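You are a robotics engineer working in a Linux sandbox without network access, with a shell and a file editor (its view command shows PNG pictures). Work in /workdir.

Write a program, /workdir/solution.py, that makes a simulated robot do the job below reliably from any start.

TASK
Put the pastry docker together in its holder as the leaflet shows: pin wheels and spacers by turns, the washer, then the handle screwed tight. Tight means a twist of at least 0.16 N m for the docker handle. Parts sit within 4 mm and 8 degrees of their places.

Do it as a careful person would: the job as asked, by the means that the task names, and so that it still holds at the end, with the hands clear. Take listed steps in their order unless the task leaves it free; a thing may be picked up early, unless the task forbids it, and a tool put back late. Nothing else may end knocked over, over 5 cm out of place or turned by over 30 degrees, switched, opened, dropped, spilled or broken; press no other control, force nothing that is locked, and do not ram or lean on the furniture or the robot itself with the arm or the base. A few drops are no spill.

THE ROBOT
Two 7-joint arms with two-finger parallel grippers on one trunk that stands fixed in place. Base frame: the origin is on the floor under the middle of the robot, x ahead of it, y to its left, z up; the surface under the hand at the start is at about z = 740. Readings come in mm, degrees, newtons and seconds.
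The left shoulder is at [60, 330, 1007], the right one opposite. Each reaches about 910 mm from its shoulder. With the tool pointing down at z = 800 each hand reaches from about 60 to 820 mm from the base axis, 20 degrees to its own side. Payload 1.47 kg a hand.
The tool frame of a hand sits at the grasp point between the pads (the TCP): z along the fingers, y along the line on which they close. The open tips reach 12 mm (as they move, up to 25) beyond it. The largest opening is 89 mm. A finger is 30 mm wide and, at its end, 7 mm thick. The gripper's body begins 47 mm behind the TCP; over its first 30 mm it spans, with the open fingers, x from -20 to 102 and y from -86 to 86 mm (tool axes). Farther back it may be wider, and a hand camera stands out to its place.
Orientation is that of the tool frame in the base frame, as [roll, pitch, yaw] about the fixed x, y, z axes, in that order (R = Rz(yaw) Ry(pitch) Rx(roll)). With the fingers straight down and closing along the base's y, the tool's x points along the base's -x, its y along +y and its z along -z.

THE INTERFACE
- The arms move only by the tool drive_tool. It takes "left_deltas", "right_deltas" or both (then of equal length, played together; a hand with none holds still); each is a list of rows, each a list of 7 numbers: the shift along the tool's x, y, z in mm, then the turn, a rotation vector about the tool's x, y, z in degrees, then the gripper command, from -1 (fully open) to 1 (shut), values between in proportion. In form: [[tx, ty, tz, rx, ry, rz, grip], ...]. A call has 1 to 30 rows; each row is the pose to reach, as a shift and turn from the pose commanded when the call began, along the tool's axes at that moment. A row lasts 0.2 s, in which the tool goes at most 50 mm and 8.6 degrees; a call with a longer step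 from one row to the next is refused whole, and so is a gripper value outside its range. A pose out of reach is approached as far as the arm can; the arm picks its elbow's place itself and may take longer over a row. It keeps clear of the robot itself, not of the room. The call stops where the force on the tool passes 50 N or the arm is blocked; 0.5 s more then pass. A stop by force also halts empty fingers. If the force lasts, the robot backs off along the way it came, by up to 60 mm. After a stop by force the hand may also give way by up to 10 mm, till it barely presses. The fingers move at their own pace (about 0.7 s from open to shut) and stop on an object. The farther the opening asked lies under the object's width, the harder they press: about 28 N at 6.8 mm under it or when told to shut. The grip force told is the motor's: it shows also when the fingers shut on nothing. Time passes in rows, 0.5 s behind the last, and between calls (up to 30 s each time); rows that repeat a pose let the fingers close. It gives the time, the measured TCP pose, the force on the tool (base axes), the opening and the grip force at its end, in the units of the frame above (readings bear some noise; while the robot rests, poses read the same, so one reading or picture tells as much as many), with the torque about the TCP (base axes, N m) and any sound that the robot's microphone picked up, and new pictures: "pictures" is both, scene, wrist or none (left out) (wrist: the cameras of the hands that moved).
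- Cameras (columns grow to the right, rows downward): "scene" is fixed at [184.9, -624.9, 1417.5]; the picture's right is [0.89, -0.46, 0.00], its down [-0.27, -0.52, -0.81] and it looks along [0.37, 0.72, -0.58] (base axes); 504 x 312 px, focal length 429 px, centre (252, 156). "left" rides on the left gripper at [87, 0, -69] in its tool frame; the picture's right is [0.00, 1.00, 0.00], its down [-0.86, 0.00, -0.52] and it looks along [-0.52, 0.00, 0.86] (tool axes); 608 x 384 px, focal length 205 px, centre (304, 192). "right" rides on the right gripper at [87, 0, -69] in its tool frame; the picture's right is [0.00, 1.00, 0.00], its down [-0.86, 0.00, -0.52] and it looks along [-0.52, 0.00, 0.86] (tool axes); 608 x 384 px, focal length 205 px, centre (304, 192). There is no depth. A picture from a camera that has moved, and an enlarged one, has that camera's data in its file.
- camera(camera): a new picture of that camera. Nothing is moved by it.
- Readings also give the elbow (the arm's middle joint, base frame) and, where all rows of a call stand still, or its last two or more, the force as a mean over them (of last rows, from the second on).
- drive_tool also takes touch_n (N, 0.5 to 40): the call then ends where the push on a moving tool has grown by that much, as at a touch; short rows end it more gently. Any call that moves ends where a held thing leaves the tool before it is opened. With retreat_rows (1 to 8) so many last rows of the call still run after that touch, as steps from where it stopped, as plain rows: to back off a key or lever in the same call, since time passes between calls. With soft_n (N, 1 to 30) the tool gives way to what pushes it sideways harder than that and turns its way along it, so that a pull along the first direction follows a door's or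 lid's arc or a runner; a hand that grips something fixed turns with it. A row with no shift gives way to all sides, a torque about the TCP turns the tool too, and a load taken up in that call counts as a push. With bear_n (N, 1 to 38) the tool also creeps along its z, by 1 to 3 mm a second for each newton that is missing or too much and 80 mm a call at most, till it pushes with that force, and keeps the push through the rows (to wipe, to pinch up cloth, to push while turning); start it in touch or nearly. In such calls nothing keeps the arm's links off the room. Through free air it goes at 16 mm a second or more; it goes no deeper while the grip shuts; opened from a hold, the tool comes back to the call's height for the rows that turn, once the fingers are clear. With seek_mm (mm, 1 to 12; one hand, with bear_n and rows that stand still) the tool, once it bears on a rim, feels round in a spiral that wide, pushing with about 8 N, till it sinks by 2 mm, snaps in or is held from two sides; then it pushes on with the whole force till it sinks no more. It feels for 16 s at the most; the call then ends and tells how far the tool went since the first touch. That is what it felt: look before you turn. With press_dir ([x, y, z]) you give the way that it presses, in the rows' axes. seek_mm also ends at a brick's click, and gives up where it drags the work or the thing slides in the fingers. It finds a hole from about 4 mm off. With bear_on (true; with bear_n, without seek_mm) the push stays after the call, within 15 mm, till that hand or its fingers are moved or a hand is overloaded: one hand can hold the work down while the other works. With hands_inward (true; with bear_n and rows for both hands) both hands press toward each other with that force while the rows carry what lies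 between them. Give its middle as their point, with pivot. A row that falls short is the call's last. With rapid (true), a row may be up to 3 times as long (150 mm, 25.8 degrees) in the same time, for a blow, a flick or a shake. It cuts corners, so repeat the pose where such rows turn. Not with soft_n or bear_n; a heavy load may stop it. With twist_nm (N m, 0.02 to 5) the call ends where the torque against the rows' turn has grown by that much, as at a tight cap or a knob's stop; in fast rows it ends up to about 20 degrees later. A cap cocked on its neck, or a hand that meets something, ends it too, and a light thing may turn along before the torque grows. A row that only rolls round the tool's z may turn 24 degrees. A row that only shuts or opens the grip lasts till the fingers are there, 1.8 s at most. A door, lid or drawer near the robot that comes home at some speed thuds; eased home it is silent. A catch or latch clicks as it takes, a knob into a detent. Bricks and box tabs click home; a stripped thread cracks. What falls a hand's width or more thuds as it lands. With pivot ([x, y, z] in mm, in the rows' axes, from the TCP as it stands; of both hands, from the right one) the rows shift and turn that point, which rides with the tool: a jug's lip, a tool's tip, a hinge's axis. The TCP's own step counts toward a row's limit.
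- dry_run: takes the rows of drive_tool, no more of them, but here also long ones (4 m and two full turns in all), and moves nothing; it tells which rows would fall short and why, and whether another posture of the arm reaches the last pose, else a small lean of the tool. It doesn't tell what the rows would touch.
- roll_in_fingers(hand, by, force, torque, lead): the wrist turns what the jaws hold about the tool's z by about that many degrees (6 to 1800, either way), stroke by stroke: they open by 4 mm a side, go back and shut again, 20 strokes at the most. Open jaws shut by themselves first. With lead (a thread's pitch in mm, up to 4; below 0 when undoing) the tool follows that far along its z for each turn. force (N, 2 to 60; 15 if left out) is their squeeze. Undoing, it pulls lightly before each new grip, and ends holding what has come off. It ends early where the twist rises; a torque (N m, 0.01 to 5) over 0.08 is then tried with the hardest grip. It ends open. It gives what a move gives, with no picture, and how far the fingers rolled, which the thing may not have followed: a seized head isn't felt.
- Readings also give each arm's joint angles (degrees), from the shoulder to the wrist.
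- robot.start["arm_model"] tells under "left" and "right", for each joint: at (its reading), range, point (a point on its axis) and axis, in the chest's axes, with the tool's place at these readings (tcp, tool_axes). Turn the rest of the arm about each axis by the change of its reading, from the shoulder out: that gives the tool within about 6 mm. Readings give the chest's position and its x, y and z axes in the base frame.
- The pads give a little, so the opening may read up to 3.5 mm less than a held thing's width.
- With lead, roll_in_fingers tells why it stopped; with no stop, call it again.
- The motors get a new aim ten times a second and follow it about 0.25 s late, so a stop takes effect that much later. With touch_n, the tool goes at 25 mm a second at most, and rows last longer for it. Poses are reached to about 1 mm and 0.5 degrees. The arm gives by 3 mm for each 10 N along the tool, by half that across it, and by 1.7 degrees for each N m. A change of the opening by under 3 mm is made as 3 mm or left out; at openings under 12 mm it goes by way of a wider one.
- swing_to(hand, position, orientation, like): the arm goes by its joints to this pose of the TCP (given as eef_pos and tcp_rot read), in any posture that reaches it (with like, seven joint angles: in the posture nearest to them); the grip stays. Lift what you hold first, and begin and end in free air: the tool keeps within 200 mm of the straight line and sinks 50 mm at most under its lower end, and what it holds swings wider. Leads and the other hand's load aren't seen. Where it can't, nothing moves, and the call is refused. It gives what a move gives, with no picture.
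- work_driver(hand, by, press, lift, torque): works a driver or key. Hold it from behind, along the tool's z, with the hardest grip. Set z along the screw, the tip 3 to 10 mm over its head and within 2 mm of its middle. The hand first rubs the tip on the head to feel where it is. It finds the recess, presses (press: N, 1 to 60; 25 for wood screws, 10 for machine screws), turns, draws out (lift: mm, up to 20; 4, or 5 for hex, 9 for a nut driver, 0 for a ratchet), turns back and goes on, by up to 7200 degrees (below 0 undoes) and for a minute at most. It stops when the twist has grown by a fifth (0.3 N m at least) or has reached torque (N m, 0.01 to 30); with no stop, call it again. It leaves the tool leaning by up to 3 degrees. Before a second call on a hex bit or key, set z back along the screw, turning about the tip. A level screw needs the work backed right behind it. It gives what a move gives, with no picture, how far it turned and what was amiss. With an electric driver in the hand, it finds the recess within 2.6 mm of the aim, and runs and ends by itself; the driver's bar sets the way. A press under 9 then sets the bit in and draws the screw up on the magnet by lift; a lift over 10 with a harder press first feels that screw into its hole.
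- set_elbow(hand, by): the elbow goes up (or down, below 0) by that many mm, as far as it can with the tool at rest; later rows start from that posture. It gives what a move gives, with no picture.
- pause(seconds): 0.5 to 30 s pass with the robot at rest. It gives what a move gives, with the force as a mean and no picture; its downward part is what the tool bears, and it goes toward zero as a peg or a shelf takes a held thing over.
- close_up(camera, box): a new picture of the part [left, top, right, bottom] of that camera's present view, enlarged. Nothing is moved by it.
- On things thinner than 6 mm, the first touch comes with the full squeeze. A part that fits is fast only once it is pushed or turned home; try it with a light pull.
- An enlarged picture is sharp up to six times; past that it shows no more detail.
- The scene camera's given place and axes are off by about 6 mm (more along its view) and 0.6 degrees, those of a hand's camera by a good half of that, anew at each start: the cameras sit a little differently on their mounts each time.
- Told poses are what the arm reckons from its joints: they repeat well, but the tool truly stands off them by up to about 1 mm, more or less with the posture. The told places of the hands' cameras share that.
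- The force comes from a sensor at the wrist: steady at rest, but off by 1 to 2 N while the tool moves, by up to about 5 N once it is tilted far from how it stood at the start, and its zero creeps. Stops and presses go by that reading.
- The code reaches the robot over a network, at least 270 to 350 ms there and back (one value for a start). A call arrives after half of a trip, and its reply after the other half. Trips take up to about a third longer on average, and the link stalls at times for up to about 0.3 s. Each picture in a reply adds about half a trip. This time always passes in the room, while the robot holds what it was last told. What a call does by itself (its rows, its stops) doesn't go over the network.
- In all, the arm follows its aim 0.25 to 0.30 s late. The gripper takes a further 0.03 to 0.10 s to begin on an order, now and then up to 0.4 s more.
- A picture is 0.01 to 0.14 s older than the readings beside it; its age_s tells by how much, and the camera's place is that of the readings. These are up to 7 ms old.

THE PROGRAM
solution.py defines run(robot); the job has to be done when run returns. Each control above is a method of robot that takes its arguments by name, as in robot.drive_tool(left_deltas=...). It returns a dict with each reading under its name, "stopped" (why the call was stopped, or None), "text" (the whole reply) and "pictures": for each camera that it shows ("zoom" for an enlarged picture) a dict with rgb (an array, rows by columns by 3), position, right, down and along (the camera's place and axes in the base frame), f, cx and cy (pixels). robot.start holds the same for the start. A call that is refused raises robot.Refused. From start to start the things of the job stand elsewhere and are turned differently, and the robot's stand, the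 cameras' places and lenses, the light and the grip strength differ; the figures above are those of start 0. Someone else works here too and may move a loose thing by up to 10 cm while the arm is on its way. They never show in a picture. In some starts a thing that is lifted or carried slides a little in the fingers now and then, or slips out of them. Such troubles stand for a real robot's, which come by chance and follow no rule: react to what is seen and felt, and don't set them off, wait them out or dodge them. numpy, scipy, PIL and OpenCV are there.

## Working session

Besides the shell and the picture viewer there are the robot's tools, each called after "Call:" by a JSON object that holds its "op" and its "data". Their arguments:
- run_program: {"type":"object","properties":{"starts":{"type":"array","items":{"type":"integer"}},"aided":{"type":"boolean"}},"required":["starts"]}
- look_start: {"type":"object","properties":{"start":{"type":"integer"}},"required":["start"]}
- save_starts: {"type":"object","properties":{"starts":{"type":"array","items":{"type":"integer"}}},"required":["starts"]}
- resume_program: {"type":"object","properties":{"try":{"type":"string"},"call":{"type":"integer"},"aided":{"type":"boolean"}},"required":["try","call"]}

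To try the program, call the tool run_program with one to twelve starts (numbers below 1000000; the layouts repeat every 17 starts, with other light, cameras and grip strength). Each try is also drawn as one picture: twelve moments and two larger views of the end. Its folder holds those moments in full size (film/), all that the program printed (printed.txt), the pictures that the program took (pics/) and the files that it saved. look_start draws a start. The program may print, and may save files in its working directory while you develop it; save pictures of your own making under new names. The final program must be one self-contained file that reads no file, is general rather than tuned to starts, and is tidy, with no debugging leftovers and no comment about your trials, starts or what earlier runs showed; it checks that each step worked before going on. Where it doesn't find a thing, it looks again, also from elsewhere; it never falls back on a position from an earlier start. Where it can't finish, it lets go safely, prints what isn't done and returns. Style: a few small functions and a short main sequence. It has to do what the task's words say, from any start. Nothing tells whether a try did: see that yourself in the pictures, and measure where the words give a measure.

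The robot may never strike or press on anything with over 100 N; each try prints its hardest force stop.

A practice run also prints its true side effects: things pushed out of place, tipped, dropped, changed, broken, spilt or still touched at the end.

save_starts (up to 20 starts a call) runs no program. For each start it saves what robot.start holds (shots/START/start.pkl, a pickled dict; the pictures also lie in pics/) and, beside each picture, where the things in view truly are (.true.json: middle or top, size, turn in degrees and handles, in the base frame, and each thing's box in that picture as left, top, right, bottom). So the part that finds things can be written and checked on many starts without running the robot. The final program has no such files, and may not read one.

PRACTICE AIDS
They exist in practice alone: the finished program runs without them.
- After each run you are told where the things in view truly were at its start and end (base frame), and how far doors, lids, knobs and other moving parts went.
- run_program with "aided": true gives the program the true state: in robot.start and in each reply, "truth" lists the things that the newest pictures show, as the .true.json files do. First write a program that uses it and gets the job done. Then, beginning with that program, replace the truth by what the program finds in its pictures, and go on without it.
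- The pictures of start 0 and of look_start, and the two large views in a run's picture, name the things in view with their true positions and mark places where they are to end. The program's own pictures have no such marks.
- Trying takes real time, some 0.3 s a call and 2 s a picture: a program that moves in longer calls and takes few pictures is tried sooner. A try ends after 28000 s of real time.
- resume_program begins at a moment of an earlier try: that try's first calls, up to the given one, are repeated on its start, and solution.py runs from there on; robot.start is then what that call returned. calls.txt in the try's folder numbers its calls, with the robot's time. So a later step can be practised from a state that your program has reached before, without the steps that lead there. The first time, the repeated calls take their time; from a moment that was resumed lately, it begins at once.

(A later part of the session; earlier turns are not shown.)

```bash
cd /workdir && cat dev/p3_job.py && cat dev/tail.py
```

```text
# ---------------------------------------------------------------- the bench

class Stuck(Exception):
    """A step that could not be done."""


class Bench:
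    """The hands, and what is known of the board, the axle and the rings on it."""

    def __init__(self, robot):
        self.robot = robot
        self.hands = [Hand(robot, side) for side in ("left", "right")]
        self.corners, self.tip, self.stack = None, None, []
        self.snags = np.zeros((0, 3))

    def lookout(self, hand, ahead=0, outward=190, height=1000):
        return hand.travel(np.r_[self.tip[0] + ahead, self.tip[1], height] + outward * hand.out, hand.square)

    def sight_axle(self, hand, doubt=2.0):
        """Renews the place of the axle's tip; True if the hand's camera shows it."""
        shape = axle_shape(self.stack)
        view = hand.close_up([self.tip, self.tip - shape.length * UP], 22 + 2 * doubt)
        tip, _, match = fit(lambda eye: outline(shape, eye), [view], self.tip, np.eye(3), np.diag([doubt, doubt, 0]), [0.3, 0.3, 0])
        seen = match > shape.least and np.linalg.norm(tip - self.tip) < 4 * doubt
        self.tip = tip if seen else self.tip
        return seen

    def docker(self):
        """Points round the holder, the stack and the axle, with some room to spare."""
        heights = np.arange(BOARD_TOP, AXLE_TOP + 5, 6)
        radii = np.select([heights < BOARD_TOP + 48, heights < stack_top(self.stack) + 3], [46, 34], 12)
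        return polar(radii[:, None], np.arange(0, 360, 15), heights[:, None]).reshape(-1, 3) + self.tip * [1, 1, 0]

    def leaflet(self):
        """Points on the slope behind the board where the leaflet may stand."""
        rise, across = np.meshgrid(np.arange(0, 260, 8), np.arange(-450, 450, 12))
        return np.dstack([self.corners[:, 0].max() + 20 + 0.45 * rise, self.tip[1] + across, TABLE_TOP + rise]).reshape(-1, 3)

    def floor(self, point):
        return BOARD_TOP if inside(self.corners, point) > -20 else TABLE_TOP


def find_axle(bench):
    """Finds the board and the axle in its middle, and gets to know the hands' cameras."""
    for hand in bench.hands:
        hand.unfold()
    views = [View(bench.robot.start["pictures"]["scene"])]
    for ahead in (0, 120, -80):
        for hand in bench.hands:
            hand.travel(hand.home + [ahead, 0, 0], hand.square)
            views.append(hand.look())
        bench.corners = board_corners(views)
        if bench.corners is not None:
            break
    else:
        raise Stuck("the board was not found")
    bench.tip = np.r_[bench.corners.mean(0), AXLE_TOP]
    for hand in bench.hands:
        for ahead in (0, -70, 50):
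            bench.lookout(hand, ahead)
            if hand.calibrate():
                break
        view = hand.look()
        hand.green = np.median(view.hue()[view.colour("board") > 0], 0)
    if not any(bench.lookout(hand, ahead) and bench.sight_axle(hand, doubt)
               for ahead, doubt in ((0, 7), (-60, 14), (40, 25)) for hand in bench.hands):
        raise Stuck("the axle was not found")


def search(bench, shape):
    """Yields (hand, part, points of its neighbours), looking first on the board and then all round."""
    for number, post in enumerate([(0, 190), (0, 190), (-110, 130), (-40, 350, 1030), (60, 250, 1050), (-220, 260, 1030)]):
        for hand in list(bench.hands):
            bench.lookout(hand, *post)
            view = hand.look()
            points = [point for point in sightings(view, shape, bench.tip, 520)
                      if (point - bench.tip) @ hand.out > -15 and np.hypot(*(point - bench.tip)[:2]) > 40
                      and inside(bench.corners, point) > (-300 if number else -12)]
            for point in points[:6]:
                thing = recognise(hand.close_up(point, shape.length / 2 + shape.radius + 16), shape, point)
                if thing:
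                    yield hand, thing, neighbours(hand, view, thing)


def neighbours(hand, view, thing):
    """Points on the other parts that a view shows round a thing."""
    others = []
    for shape in (WHEEL, SPACER, WASHER, HANDLE):
        for point in sightings(view, shape, thing.centre, 170 if shape is HANDLE else 110):
            if shape is HANDLE and thing.shape is not HANDLE:
                others.append(recognise(hand.close_up(point, 65), shape, point))
            elif shape is not HANDLE and np.linalg.norm(point - thing.centre) > thing.shape.radius + shape.radius - 8:
                others.append(Thing(shape, point, np.eye(3), 0))
    return np.concatenate([np.zeros((0, 3))] + [surface(other) for other in others if other])


# ---------------------------------------------------------------- picking up and setting down

def lies_on_side(thing):
    return between(thing.turn[:, 2] * np.sign(thing.turn[2, 2]), UP) > 45


def grasp_pose(bench, thing, heading, tilt, offset):
    """The tool's pose that has the fingertips down beside a thing, offset from its middle toward the camera."""
    axis, gap = thing.turn[:, 2], opening(thing.shape)
    if lies_on_side(thing):
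        heading += wrap(2 * (azimuth(axis) - heading)) / 2
    turn = pointing(heading, tilt)
    towards = axis * np.sign(axis @ turn[:, 0]) if lies_on_side(thing) else polar(1, heading)
    middle, floor = thing.centre + offset * towards, bench.floor(thing.centre)
    lowest = max(middle[2] - 11.5, floor + 2) if middle[2] > floor + 6.5 else floor - 2
    depth = (middle[2] - lowest - 15 * abs(turn[2, 0])) / -turn[2, 2]
    return middle + (depth - fingertip(gap)) * turn[:, 2], turn


def plan_grasp(bench, hand, thing, around):
    """The best (heading, tilt, offset) at which to take a thing, or None if the hand can't."""
    axis, lying = thing.turn[:, 2], lies_on_side(thing)
    if lying:
        choices = [(azimuth(axis) + way, tilt, offset) for way in (0, 180) for tilt in (0, -25, -50) for offset in range(-20, 21, 4)
                   if abs(offset) < 0.35 * thing.shape.length + 1]
    else:
        choices = [(heading, tilt, offset) for heading in range(0, 360, 15) for tilt in ((0, 8, 16) if thing.shape.pins else (0,))
                   for offset in ((0,) if thing.shape is HANDLE else (0, -6, 6))]
    docker, leaflet, around = bench.docker(), bench.leaflet(), np.r_[around, bench.snags]

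    def cost(choice):
        heading, tilt, offset = choice
        place, turn = grasp_pose(bench, thing, *choice)
        strain = max(hand.strain(place, turn), hand.strain(np.r_[place[:2], TRAVEL_HEIGHT], turn))
        if strain > 1 or clearance(docker, place, turn, thing.shape) < 0:
            return np.inf
        crowding = max(0, 5 - clearance(around, place, turn, thing.shape)) + max(0, -clearance(leaflet, place, turn, thing.shape)) / 5
        if lying:
            if tilt == -50 and thing.shape is HANDLE and axis @ turn[:, 0] > 0:
                return np.inf
            return crowding + 2 * strain + abs(offset) / 8 + (0 if tilt == -50 else 4 + abs(tilt) / 50)
        strain += hand.strain(bench.tip + 42 * UP - 0.55 * thing.shape.radius * hand.out, pointing(azimuth(hand.out), tilt))
        skew = max(0, abs(between(turn[:, 1], axis) - 90) - 3)
        return crowding + 2 * strain + skew / 3 + abs(offset) / 5 + tilt / 16 + abs(wrap(heading - azimuth(hand.out))) / 60

    best = min(choices, key=cost)
    return best if cost(best) < np.inf else None


def pick(bench, hand, thing, choice):
    """Takes a thing up, after a second look from just above it; True if the hand holds it."""
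    place, turn = grasp_pose(bench, thing, *choice)
    hand.grip = 1 - opening(thing.shape) / 44.4
    if not hand.travel(place - 58 * turn[:, 2], turn):
        return False
    view = hand.close_up(surface(thing), 18)
    seen = max((refit(view, thing, *doubt) for doubt in ((2.5, 4), (6, 10))), key=lambda thing: thing.match)
    if not believable(seen) or np.linalg.norm(seen.centre - thing.centre) > 16:
        return False
    place, turn = grasp_pose(bench, seen, *choice)
    hand.go(place - 40 * turn[:, 2], turn, step=15, touch_n=8)
    if not hand.stopped:
        hand.go(place, turn, step=4, touch_n=5)
    if np.linalg.norm(hand.place - place) < 6 and hand.take(seen):
        hand.go(hand.place + 25 * UP, step=8)
        if hand.holds():
            bench.snags = np.r_[bench.snags, polar(8, np.arange(0, 360, 45), BOARD_TOP + 8) + seen.centre * [1, 1, 0]]
            return True
    else:
        ends = np.array([[x, y * (hand.gap / 2 + 4), fingertip(hand.gap) - 4] for x in (-8, 8) for y in (-1, 1)])
        bench.snags = np.r_[bench.snags, hand.place + ends @ hand.turn.T]
    hand.open(opening(thing.shape))
    hand.go(place - 58 * turn[:, 2], step=15)
    return False


def fetch(bench, shape):
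    """Finds and picks up a part of that shape; gives the hand that holds it."""
    for _ in range(6):
        for finder, thing, around in search(bench, shape):
            plans = ((hand, plan_grasp(bench, hand, thing, around)) for hand in sorted(bench.hands, key=lambda hand: hand is not finder))
            hand, choice = next((plan for plan in plans if plan[1]), (None, None))
            if hand:
                break
        else:
            raise Stuck(f"no {shape.name} was found within reach")
        bench.hands.sort(key=lambda other: other is hand)
        idle = bench.hands[0]
        if np.hypot(*(idle.place - thing.centre)[:2]) < 280 or shape is HANDLE:
            idle.travel(idle.home, idle.square)
        if pick(bench, hand, thing, choice):
            return hand
        hand.grip = -1.0
        bench.lookout(hand)
    raise Stuck(f"the {shape.name} could not be picked up")


def bare_spot(bench, hand):
    """The place on the hand's half of the board that has the most room for a part and the fingers."""
    liked = bench.tip + 200 * hand.out - [20, 0, 0]
    grid = level_grid(liked, 150, BOARD_TOP + 4)
    hand.travel(np.r_[liked[:2], TRAVEL_HEIGHT] - 70 * hand.out, hand.square)
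    rough = roughness(hand.close_up(grid[::300, ::300].reshape(-1, 3), 0), grid)
    for x, y in np.int_(bench.snags[:, :2] - grid[0, 0, :2]):
        cv2.circle(rough, (int(y), int(x)), 2, 0.15, -1)
    cost = cv2.blur(cv2.dilate(rough, np.ones((85, 65))), (13, 13)) + np.linalg.norm((grid - liked)[..., :2], axis=2) / 2500
    cost[(grid - bench.tip) @ hand.out < 175] = np.inf
    return np.r_[grid.reshape(-1, 3)[np.argmin(cost), :2], BOARD_TOP]


def set_down(bench, hand):
    """Stands the held part on the board if its hold allows that, or else lays it down with its top end outward."""
    spot = bare_spot(bench, hand)
    if hand.inspect():
        shape, axis = hand.held.shape, hand.held.turn[:, 2]
        if axis[2] < -0.65 or shape is not HANDLE:
            place, turn = hand.carrying(spot + shape.length / 2 * UP)
        else:
            place, turn = hand.carrying(spot + shape.radius * UP, hand.out, pointing(azimuth(hand.out * axis[0])))
        if hand.travel(place + 22 * UP, turn) and hand.inspect():
            place, turn = hand.carrying(hand.carried().centre, turn @ axis, turn)
            hand.go(place, turn)
            hand.go(place - 32 * UP, turn, step=2.5, touch_n=3)
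    hand.open(55)
    hand.go(hand.place - 60 * hand.turn[:, 2], step=15)
    hand.grip = -1.0


# ---------------------------------------------------------------- the assembly

def put_on(bench, hand):
    """Lowers the held part onto the axle as far as it goes; True if the tip is in its bore."""
    shape = hand.held.shape
    end = bench.tip + shape.length / 2 * UP
    axis = UP * (1 if shape is HANDLE else -np.sign(hand.held.turn[2, 2]))
    for attempt in range(4):
        if not hand.travel(*hand.carrying(end + 19 * UP - 0.55 * shape.radius * hand.out, axis)) and hand.stopped:
            return False
        if not hand.inspect():
            return False
        bench.sight_axle(hand)
        end = bench.tip + shape.length / 2 * UP
        hand.go(*hand.carrying(end + 6 * UP, axis))
        place, turn = hand.carrying(end, axis)
        hand.go(place + 3 * UP, turn)
        lowest = np.r_[place[:2], AXLE_TOP - 38]
        hand.go(lowest, turn, step=1.5 if shape is HANDLE else 4, touch_n=6)
        if attempt and hand.holds() and hand.place[2] > place[2] - 3.5:
            hand.drive([[0] * 6] * 5, bear_n=8, seek_mm=5, press_dir=(-UP @ hand.turn).tolist())
            hand.go(np.r_[hand.place[:2], lowest[2]], step=2, touch_n=6)
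        if not hand.holds():
            return False
        if hand.place[2] < place[2] - 3.5:
            return True
        hand.go(hand.place + 12 * UP)
    return False


def on_axle(bench, hand, shape):
    """A part of that shape as it sits on top of the stack, or None if there is none."""
    seat = Thing(shape, np.r_[bench.tip[:2], stack_top(bench.stack) + shape.length / 2], np.eye(3), 0)
    hand.grip = -1.0
    bench.lookout(hand, 0, 70 + shape.length, TRAVEL_HEIGHT + shape.length / 2)
    view = hand.close_up(surface(seat), 16)
    pose = fit(lambda eye: outline(shape, eye), [view], seat.centre, seat.turn, np.diag([1.2, 1.2, 2.5]), [1.5, 1.5, 8 * bool(shape.pins)])
    thing = Thing(shape, *pose)
    return thing if believable(thing) and np.linalg.norm(thing.centre - seat.centre) < 9 else None


def seated(bench, thing):
    return thing and abs(thing.centre[2] - stack_top(bench.stack) - thing.shape.length / 2) < 3.5 and between(thing.turn[:, 2], UP) < 7


def tamp(bench, hand):
    """Runs the fingertips down the axle, to push down a ring that has caught on it."""
    hand.grip = 1 - 17 / 44.4
    if hand.travel(bench.tip + 36 * UP, hand.square):
        hand.go(bench.tip - 38 * UP, step=3, touch_n=10)


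def mount_ring(bench, shape):
    for _ in range(5):
        hand = fetch(bench, shape)
        threaded = put_on(bench, hand)
        if hand.holds() and not threaded:
            set_down(bench, hand)
        else:
            hand.open(opening(shape))
        ring = on_axle(bench, hand, shape)
        if (threaded or ring) and not seated(bench, ring):
            tamp(bench, hand)
            ring = on_axle(bench, hand, shape)
        bench.lookout(hand)
        if seated(bench, ring):
            bench.stack.append(shape)
            return
        if threaded or ring:
            break
    raise Stuck(f"the {shape.name} could not be seated on the axle")


def screw(bench, hand):
    """Turns the handle on until the twist rises; True if it did."""
    for _ in range(5):
        hand.held = None
        hand.read(bench.robot.roll_in_fingers(hand=hand.side, by=1800, force=15, torque=TIGHT_NM, lead=THREAD_PITCH))
        if hand.stopped:
            break
    tight = "twist" in (hand.stopped or "")
    hand.open(89)
    hand.go(np.r_[hand.place[:2], AXLE_TOP + 72], hand.square, step=10)
    return tight


def mount_handle(bench):
    for _ in range(9):
        hand = fetch(bench, HANDLE)
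        if hand.inspect() and between(hand.held.turn[:, 2], -UP) < 7 and put_on(bench, hand):
            tight = screw(bench, hand)
            if tight and seated(bench, on_axle(bench, hand, HANDLE)):
                return
            raise Stuck("the handle is on the axle but not screwed tight")
        if hand.holds():
            set_down(bench, hand)
    raise Stuck("the handle could not be put on the axle")


def withdraw(bench):
    """Sets down whatever is still held and takes both hands away."""
    for hand in bench.hands:
        if hand.holds():
            set_down(bench, hand)
        hand.grip = -1.0
        hand.travel(hand.home, hand.square)


def run(robot):
    bench = Bench(robot)
    try:
        find_axle(bench)
        for shape in RINGS:
            mount_ring(bench, shape)
        mount_handle(bench)
        print("The pastry docker is put together and its handle is tight.")
    except (Stuck, robot.Refused) as trouble:
        missing = [shape.name for shape in RINGS[len(bench.stack):]] + ["handle"]
        print(f"Not finished: {trouble}. Still to be fitted: {', '.join(missing)}.")
    withdraw(bench)


# ================================================================ development logging (not in the final program)
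import pickle as _pk, time as _tm, traceback as _tb, os as _os
from PIL import Image as _Im
_LOG = dict(truth=None, t=0, n=0, calls=0, all={})
_NAMES = {"pin wheel": "pin wheel", "spacer": "spacer", "washer": "brass washer", "handle": "docker handle", "axle": "docker axle"}
np.set_printoptions(precision=1, suppress=True, linewidth=200)


def _say(*a):
    print("[%d %.0fs]" % (_LOG["calls"], _LOG["t"]), *a, flush=True)


class _Spy:
    def __init__(self, robot):
        self._r, self.start, self.Refused = robot, robot.start, robot.Refused

    def __getattr__(self, name):
        def call(**kw):
            try:
                r = getattr(self._r, name)(**kw)
            except self._r.Refused as e:
                _say("REFUSED", name, e)
                raise
            _LOG["calls"] += 1
            _LOG["t"] = r.get("time", _LOG["t"])
            if r.get("truth") is not None and r.get("pictures"):
                _LOG["truth"] = r["truth"]
            if r.get("pictures"):
                _LOG["pic"] = list(r["pictures"].values())[0]
            extra = [l for l in r["text"].split("\n") if l and not l.startswith(("left_", "right_", "chest", "time", "left joints", "right joints"))]
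            if name in ("drive_tool", "roll_in_fingers", "swing_to") and extra:
                side = kw.get("hand") or ("left" if "left_deltas" in kw else "right")
                _say("   ", name, side, r[side + "_eef_pos"], "gap", r[side + "_finger_gap"], [e[:110] for e in extra])
            return r
        return call


def _err(thing):
    T = [t for t in _LOG["truth"] or [] if t["name"] == _NAMES[thing.shape.name]]
    if not T:
        return ""
    t = min(T, key=lambda t: np.linalg.norm(thing.centre - t["centre"]))
    return "err %s truetilt %s" % (thing.centre - t["centre"], t["tilt"])


def _show(thing):
    if thing is None:
        return "None"
    a = thing.turn[:, 2]
    return "%s %s tilt %.1f az %.0f match %.2f %s" % (thing.shape.name, thing.centre, between(a, UP), azimuth(a), thing.match, _err(thing))


def _keep(tag, view, thing, **more):
    _LOG["n"] += 1
    im = np.uint8(np.clip(np.exp(view.light) - 10 + .5, 0, 255))
    _os.makedirs("dbg", exist_ok=True)
    name = "dbg/%03d_%s" % (_LOG["calls"], tag)
    _pk.dump(dict(jpg=cv2.imencode(".png", im)[1], eye=view.eye, axes=view.axes, f=view.focal, middle=view.middle, green=view.green, truth=_LOG["truth"],
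                  thing=None if thing is None else (tuple(thing.shape), thing.centre, thing.turn, thing.match), **more), open(name + ".pkl", "wb"))


_close_up, _look = Hand.close_up, Hand.look
def _cu(self, *a):
    _LOG["view"] = _close_up(self, *a)
    return _LOG["view"]
def _lk(self):
    v = _look(self)
    _keep("look_" + self.side, v, None)
    return v
Hand.close_up, Hand.look = _cu, _lk


def _wrap(owner, name, after):
    inner = getattr(owner, name) if owner else globals()[name]
    def outer(*a, **k):
        r = inner(*a, **k)
        after(r, *a)
        return r
    setattr(owner, name, outer) if owner else globals().__setitem__(name, outer)


_go = Hand.go
def _g(self, place, turn=None, *a, **k):
    r = _go(self, place, turn, *a, **k)
    if not r and not self.stopped:
        _say("    SHORT", self.side, place, self.place, "turn off", None if turn is None else round(np.degrees(Rotation.from_matrix(self.turn.T @ turn).magnitude()), 1))
    return r
Hand.go = _g
_wrap(None, "recognise", lambda r, v, sh, p: (_say("  recognise", sh.name, p, "->", _show(r)), _keep("rec", v, r, point=p, shape=sh.name)))
_wrap(None, "plan_grasp", lambda r, b, h, *a: _say("  plan", h.side, r))
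_wrap(None, "pick", lambda r, b, h, t, c: _say("  pick", r, "gap", h.gap))
_wrap(Hand, "take", lambda r, h, t: (_say("  take", r, h.place, "gap", h.gap, _show(t)), _keep("pre", _LOG["view"], t)))
_wrap(Hand, "calibrate", lambda r, h: _say("  calibrate", h.side, r, h.mount))
_wrap(Hand, "inspect", lambda r, h: (_say("  inspect", r, "gap", h.gap, _show(h.carried()) if r else "", h.held.centre if r else ""), r and _keep("held", _LOG["view"], h.carried())))
_fit = fit
def fit(*a):
    _LOG["fit"] = _fit(*a)
    return _LOG["fit"]
_wrap(Bench, "sight_axle", lambda r, b, h, *a: (_say("  axle", r, _show(Thing(axle_shape(b.stack), *_LOG["fit"]))), _keep("axle", _LOG["view"], Thing(axle_shape(b.stack), *_LOG["fit"]))))
_wrap(None, "put_on", lambda r, b, h: _say("  put_on", r, h.place))
_wrap(None, "on_axle", lambda r, b, h, sh: (_say("  on_axle", r is not None, _show(Thing(sh, *_LOG["fit"]))), _keep("seat", _LOG["view"], Thing(sh, *_LOG["fit"]), level=len(b.stack), tip=b.tip)))
_wrap(None, "bare_spot", lambda r, b, h: (_say("  spot", r - b.tip), _keep("spot", _LOG["view"], None, spot=r, tip=b.tip)))
_wrap(None, "set_down", lambda r, b, h: _say("  set_down", h.place))
_wrap(None, "tamp", lambda r, b, h: _say("  TAMP", h.place))
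_wrap(None, "mount_ring", lambda r, b, sh: _say("RING", len(b.stack), sh.name, "cpu %.0f" % _tm.process_time()))
_wrap(None, "screw", lambda r, b, h: _say("  screw", r))
_run = run


def run(robot):
    try:
        _run(_Spy(robot))
    except Exception:
        print(_tb.format_exc())
```

```bash
cd /workdir && ls runs/009_start32 runs/009_start32/dbg | head -120; sed -n '/RING 10/,$p' runs/009_start32/printed.txt | cut -c1-260
```

```text
runs/009_start32:
calls.txt
dbg
film
film.png
pics
printed.txt
solution.py

runs/009_start32/dbg:
004_look_left.pkl
006_look_right.pkl
009_look_left.pkl
012_look_right.pkl
014_axle.pkl
016_look_left.pkl
017_rec.pkl
023_pre.pkl
027_held.pkl
028_axle.pkl
035_seat.pkl
038_look_right.pkl
039_rec.pkl
040_rec.pkl
041_rec.pkl
047_pre.pkl
051_held.pkl
052_axle.pkl
059_seat.pkl
062_look_left.pkl
063_rec.pkl
064_rec.pkl
070_pre.pkl
074_held.pkl
075_axle.pkl
082_seat.pkl
085_look_right.pkl
086_rec.pkl
087_rec.pkl
088_rec.pkl
094_pre.pkl
098_held.pkl
099_axle.pkl
106_seat.pkl
109_look_left.pkl
110_rec.pkl
116_pre.pkl
120_held.pkl
121_axle.pkl
128_seat.pkl
131_look_right.pkl
132_rec.pkl
133_rec.pkl
139_pre.pkl
143_held.pkl
144_axle.pkl
151_seat.pkl
154_look_left.pkl
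155_rec.pkl
156_rec.pkl
162_pre.pkl
166_held.pkl
167_axle.pkl
174_seat.pkl
177_look_right.pkl
178_rec.pkl
179_rec.pkl
185_pre.pkl
189_held.pkl
190_axle.pkl
197_seat.pkl
200_look_left.pkl
201_rec.pkl
202_rec.pkl
203_rec.pkl
209_pre.pkl
213_held.pkl
214_axle.pkl
221_seat.pkl
224_look_right.pkl
225_rec.pkl
226_rec.pkl
227_rec.pkl
233_pre.pkl
237_held.pkl
238_axle.pkl
245_seat.pkl
248_look_left.pkl
250_look_right.pkl
251_rec.pkl
259_pre.pkl
261_held.pkl
265_spot.pkl
266_held.pkl
269_held.pkl
275_look_left.pkl
278_look_right.pkl
279_rec.pkl
287_pre.pkl
289_held.pkl
293_spot.pkl
294_held.pkl
297_held.pkl
303_look_left.pkl
306_look_right.pkl
307_rec.pkl
309_look_left.pkl
310_rec.pkl
311_rec.pkl
313_look_right.pkl
314_rec.pkl
315_rec.pkl
317_look_left.pkl
318_rec.pkl
320_look_right.pkl
321_rec.pkl
329_look_left.pkl
331_look_right.pkl
332_rec.pkl
334_look_left.pkl
[246 404s] RING 10 washer cpu 59
[251 407s]   recognise handle [661.4 -69.  766. ] -> handle [664.1 -77.8 772.6] tilt 91.5 az 129 match 0.60 err [ 1.1 -2.8  3.6] truetilt 90
[251 407s]   plan right (np.float64(129.075673574608), 0, 0)
[259 431s]   take True [663.1 -75.4 783.5] gap 28.0 handle [662.6 -75.7 770.9] tilt 89.8 az 130 match 0.66 err [-0.4 -0.7  1.9] truetilt 90
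[260 432s]   pick True gap 28.0
[261 432s]   inspect True gap 28.0 handle [661.8 -75.7 795. ] tilt 89.7 az 130 match 0.63 err [-0.2  0.3  1. ] truetilt 90 [ 0.5 -0.6 13.2]
[265 444s]   spot [ -20. -224. -177.]
[266 444s]   inspect True gap 28.0 handle [570.7 -50.4 961.2] tilt 89.7 az -90 match 0.56 err [ 0.7 -0.4  0.2] truetilt 90 [ 0.8 -0.3 13.7]
[269 449s]   inspect True gap 28.0 handle [ 570.9 -144.2  791.1] tilt 89.5 az -91 match 0.61 err [-0.1 -1.2  1.1] truetilt 90 [ 1.7  0.1 14. ]
[271 454s]     drive_tool right [571.0, -142.9, 784.0] gap 28.0 ['stopped in row 11 (right hand): the force on the tool changed by as much as was asked; the commanded pose now ']
[273 457s]   set_down [ 571.1 -143.   844. ]
[279 463s]   recognise handle [ 572.4 -151.   766. ] -> handle [ 572.7 -145.6  770.4] tilt 89.5 az -90 match 0.61 err [ 1.7 -2.6  1.4] truetilt 90
[279 463s]   plan right (np.float64(89.77246308553154), -50, 0)
[287 484s]   take True [ 571.2 -163.2  785.4] gap 28.4 handle [ 570.4 -144.3  770. ] tilt 90.2 az -90 match 0.69 err [-0.6 -1.3  1. ] truetilt 90
[288 486s]   pick True gap 28.4
[289 486s]   inspect True gap 28.4 handle [ 570.5 -144.4  795.2] tilt 92.9 az -90 match 0.58 err [-0.5 -1.4  1.2] truetilt 90 [ 0.1 -0.3 24.4]
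[293 496s]   spot [ 130. -200. -177.]
[294 496s]   inspect True gap 28.4 handle [570.1 -50.7 949. ] tilt 42.9 az 90 match 0.60 err [0.1 0.3 0. ] truetilt 40 [ 0.7 -0.1 25.8]
[297 502s]   inspect True gap 28.4 handle [ 719.6 -119.1  814. ] tilt 1.2 az -91 match 0.59 err [ 0.6 -0.1  1. ] truetilt 3 [ 1.3  0.1 25.9]
[299 507s]     drive_tool right [719.8, -135.2, 811.6] gap 28.4 ['stopped in row 11 (right hand): the force on the tool changed by as much as was asked; the commanded pose now ']
[301 510s]   set_down [ 719.8 -175.   856.3]
[307 517s]   recognise handle [ 741.4 -108.   766. ] -> handle [ 721.2 -119.1  792.6] tilt 0.6 az 102 match 0.69 err [ 2.2 -2.1  1.6] truetilt 0
[307 517s]   plan right None
[307 517s]   plan left None
[310 520s]   recognise handle [887.4 108.  766. ] -> None
[311 520s]   recognise handle [885.4 284.  766. ] -> handle [872.4 300.7 773.5] tilt 104.9 az -72 match 0.28 err [153.4 417.7 -17.5] truetilt 0
[311 520s]   plan left None
[311 520s]   plan right None
[314 526s]   recognise handle [ 741.4 -108.   766. ] -> handle [ 720.8 -119.2  793.1] tilt 0.5 az 102 match 0.68 err [ 1.8 -2.2  2.1] truetilt 0
[314 526s]   plan right None
[314 526s]   plan left None
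[315 526s]   recognise handle [857.4  39.  766. ] -> handle [846.2  30.5 781.9] tilt 122.7 az 38 match 0.72 err [127.2 147.5  -9.1] truetilt 0
[315 526s]   plan right None
[315 526s]   plan left None
[318 531s]   recognise handle [906.4 119.  766. ] -> handle [888.2 135.1 779.1] tilt 110.1 az -18 match 0.30 err [169.2 252.1 -11.9] truetilt 0
[318 531s]   plan left None
[318 531s]   plan right None
[321 536s]   recognise handle [867.4  36.  766. ] -> handle [807.5  11.9 806.5] tilt 49.4 az -155 match 0.70 err [ 88.5 128.9  15.5] truetilt 0
[321 536s]   plan right (np.float64(25.36434106306936), -25, -20)
[325 546s]   pick False gap 41.2
[332 558s]   recognise handle [ 741.4 -108.   766. ] -> handle [ 720.7 -119.2  793.2] tilt 0.5 az 116 match 0.71 err [ 1.7 -2.2  2.2] truetilt 0
[332 558s]   plan right None
[332 558s]   plan left None
[335 562s]   recognise handle [887.4 108.  766. ] -> None
[336 562s]   recognise handle [885.4 284.  766. ] -> handle [862.6 260.1 786.6] tilt 112.4 az -65 match 0.29 err [143.6 377.1  -4.4] truetilt 0
[336 562s]   plan left None
[336 562s]   plan right None
[337 562s]   recognise handle [833.4 322.  766. ] -> None
[340 569s]   recognise handle [ 740.4 -108.   766. ] -> handle [ 720.6 -119.2  793.4] tilt 0.6 az 113 match 0.69 err [ 1.6 -2.2  2.4] truetilt 0
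[340 569s]   plan right None
[340 569s]   plan left None
[341 569s]   recognise handle [857.4  39.  766. ] -> handle [838.3  23.8 791.9] tilt 59.1 az -139 match 0.73 err [119.3 140.8   0.9] truetilt 0
[341 569s]   plan right (np.float64(41.16485823000812), -50, 0)
[345 583s]   pick False gap 41.6
[352 596s]   recognise handle [ 741.4 -108.   766. ] -> handle [ 720.8 -119.4  792.6] tilt 0.5 az 98 match 0.72 err [ 1.8 -2.4  1.6] truetilt 0
[352 596s]   plan right None
[352 596s]   plan left None
[355 600s]   recognise handle [887.4 108.  766. ] -> None
[356 600s]   recognise handle [885.4 284.  766. ] -> handle [864.  259.9 785.4] tilt 112.9 az -65 match 0.29 err [145.  376.9  -5.6] truetilt 0
[356 600s]   plan left None
[356 600s]   plan right None
[359 605s]   recognise handle [ 740.4 -108.   766. ] -> handle [ 720.8 -118.8  792.8] tilt 0.5 az 113 match 0.70 err [ 1.8 -1.8  1.8] truetilt 0
[359 605s]   plan right None
[359 605s]   plan left None
[360 605s]   recognise handle [857.4  39.  766. ] -> handle [822.8  10.1 802.4] tilt 40.5 az -141 match 0.71 err [103.8 127.1  11.4] truetilt 0
[360 605s]   plan right None
[360 605s]   plan left None
[363 611s]   recognise handle [906.4 119.  766. ] -> handle [906.1 127.5 766.4] tilt 108.3 az -18 match 0.29 err [187.1 244.5 -24.6] truetilt 0
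[363 611s]   plan left None
[363 611s]   plan right None
[366 615s]   recognise handle [866.4  35.  766. ] -> handle [862.1  33.  773.9] tilt 63.9 az -154 match 0.61 err [143.1 150.  -17.1] truetilt 0
[366 615s]   plan right (np.float64(26.421491844427067), -50, 0)
[370 627s]   pick False gap 41.2
[377 639s]   recognise handle [ 741.4 -108.   766. ] -> handle [ 720.8 -118.8  793.1] tilt 0.5 az 109 match 0.72 err [ 1.8 -1.8  2.1] truetilt 0
[377 639s]   plan right None
[377 639s]   plan left None
[380 643s]   recognise handle [888.4 107.  766. ] -> None
[381 643s]   recognise handle [886.4 284.  766. ] -> None
[382 643s]   recognise handle [833.4 322.  766. ] -> None
[385 649s]   recognise handle [ 741.4 -108.   766. ] -> handle [ 720.9 -118.8  793. ] tilt 0.4 az 109 match 0.71 err [ 1.9 -1.8  2. ] truetilt 0
[385 649s]   plan right None
[385 649s]   plan left None
[386 649s]   recognise handle [857.4  39.  766. ] -> handle [820.3   8.2 807.3] tilt 125.4 az 42 match 0.81 err [101.3 125.2  16.3] truetilt 0
[386 649s]   plan right None
[386 649s]   plan left None
[389 655s]   recognise handle [906.4 119.  766. ] -> handle [886.9 135.6 780. ] tilt 110.1 az -18 match 0.31 err [167.9 252.6 -11. ] truetilt 0
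[389 655s]   plan left None
[389 655s]   plan right None
[390 655s]   recognise handle [840.4 325.  766. ] -> None
[393 659s]   recognise handle [866.4  35.  766. ] -> handle [861.9  32.7 774.4] tilt 63.7 az -153 match 0.61 err [142.9 149.7 -16.6] truetilt 0
[393 659s]   plan right (np.float64(26.69620058455888), -50, 0)
[397 672s]   pick False gap 41.2
[404 683s]   recognise handle [ 740.4 -108.   766. ] -> handle [ 720.9 -119.1  792.9] tilt 0.5 az 109 match 0.69 err [ 1.9 -2.1  1.9] truetilt 0
[404 683s]   plan right None
[404 683s]   plan left None
[407 687s]   recognise handle [887.4 108.  766. ] -> None
[408 687s]   recognise handle [885.4 284.  766. ] -> handle [892.1 254.5 757.7] tilt 116.0 az -59 match 0.29 err [173.1 371.5 -33.3] truetilt 0
[408 687s]   plan left None
[408 687s]   plan right None
[411 692s]   recognise handle [ 741.4 -108.   766. ] -> handle [ 720.7 -119.1  793.1] tilt 0.5 az 113 match 0.69 err [ 1.7 -2.1  2.1] truetilt 0
[411 692s]   plan right None
[411 692s]   plan left None
[412 692s]   recognise handle [857.4  39.  766. ] -> handle [821.    8.7 806.5] tilt 125.1 az 41 match 0.78 err [102.  125.7  15.5] truetilt 0
[412 692s]   plan right None
[412 692s]   plan left None
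[415 697s]   recognise handle [906.4 119.  766. ] -> handle [910.1 126.2 766. ] tilt 113.8 az -18 match 0.30 err [191.1 243.2 -25. ] truetilt 0
[415 697s]   plan left None
[415 697s]   plan right None
[418 701s]   recognise handle [866.4  35.  766. ] -> handle [868.3  33.3 765.7] tilt 124.1 az 18 match 0.63 err [149.3 150.3 -25.3] truetilt 0
[418 701s]   plan right None
[418 701s]   plan left None
[419 701s]   recognise handle [ 763.4 -117.   766. ] -> handle [ 721.  -119.   793.9] tilt 0.4 az 77 match 0.70 err [ 2.  -2.   2.9] truetilt 0
[419 701s]   plan right None
[419 701s]   plan left None
[424 711s]   recognise handle [745.4 -86.  766. ] -> handle [ 721.8 -118.7  791.3] tilt 0.7 az 111 match 0.70 err [ 2.8 -1.7  0.3] truetilt 0
[424 711s]   plan right None
[424 711s]   plan left None
[429 718s]   recognise handle [ 729.4 -103.   766. ] -> handle [ 721.2 -119.5  791.4] tilt 0.9 az 100 match 0.67 err [ 2.2 -2.5  0.4] truetilt 0
[429 718s]   plan right None
[429 718s]   plan left None
[430 718s]   recognise handle [849.4  39.  766. ] -> handle [830.2  11.  795.4] tilt 33.1 az -128 match 0.69 err [111.2 128.    4.4] truetilt 0
[430 718s]   plan right None
[430 718s]   plan left None
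[433 725s]   recognise handle [846.4 317.  766. ] -> None
[434 725s]   recognise handle [917.4 101.  766. ] -> handle [897.6 103.3 780.6] tilt 107.6 az -30 match 0.29 err [178.6 220.3 -10.4] truetilt 0
[434 725s]   plan left None
[434 725s]   plan right None
[437 730s]   recognise handle [871.4  43.  766. ] -> handle [842.9  24.4 790.2] tilt 68.3 az -151 match 0.67 err [123.9 141.4  -0.8] truetilt 0
[437 730s]   plan right (np.float64(28.983344760895363), -50, 0)
[443 747s]     drive_tool right [815.0, 18.0, 805.4] gap 41.2 ['stopped in row 10 (right hand): the force on the tool changed by as much as was asked; the commanded pose now ']
[445 750s]   pick False gap 41.2
[452 760s]   recognise handle [ 741.4 -108.   766. ] -> handle [ 720.5 -119.   793.4] tilt 0.6 az 103 match 0.71 err [ 1.5 -2.   2.4] truetilt 0
[452 760s]   plan right None
[452 760s]   plan left None
[455 764s]   recognise handle [895.4 109.  766. ] -> None
[456 764s]   recognise handle [889.4 285.  766. ] -> None
[457 764s]   recognise handle [836.4 323.  766. ] -> None
[460 769s]   recognise handle [866.4  40.  766. ] -> handle [849.4  27.7 789.2] tilt 58.4 az -138 match 0.69 err [130.4 144.7  -1.8] truetilt 0
[460 769s]   plan right (np.float64(41.81075832958646), -50, 0)
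[466 788s]     drive_tool right [831.5, 20.5, 800.0] gap 41.2 ['stopped in row 11 (right hand): the force on the tool changed by as much as was asked; the commanded pose now ']
[467 789s]   take False [830.8  21.1 800.3] gap 0.0 handle [847.4  34.9 781.2] tilt 32.8 az -117 match 0.68 err [128.4 151.9  -9.8] truetilt 0
[469 793s]   pick False gap 40.4
Not finished: the handle could not be picked up. Still to be fitted: handle.
```

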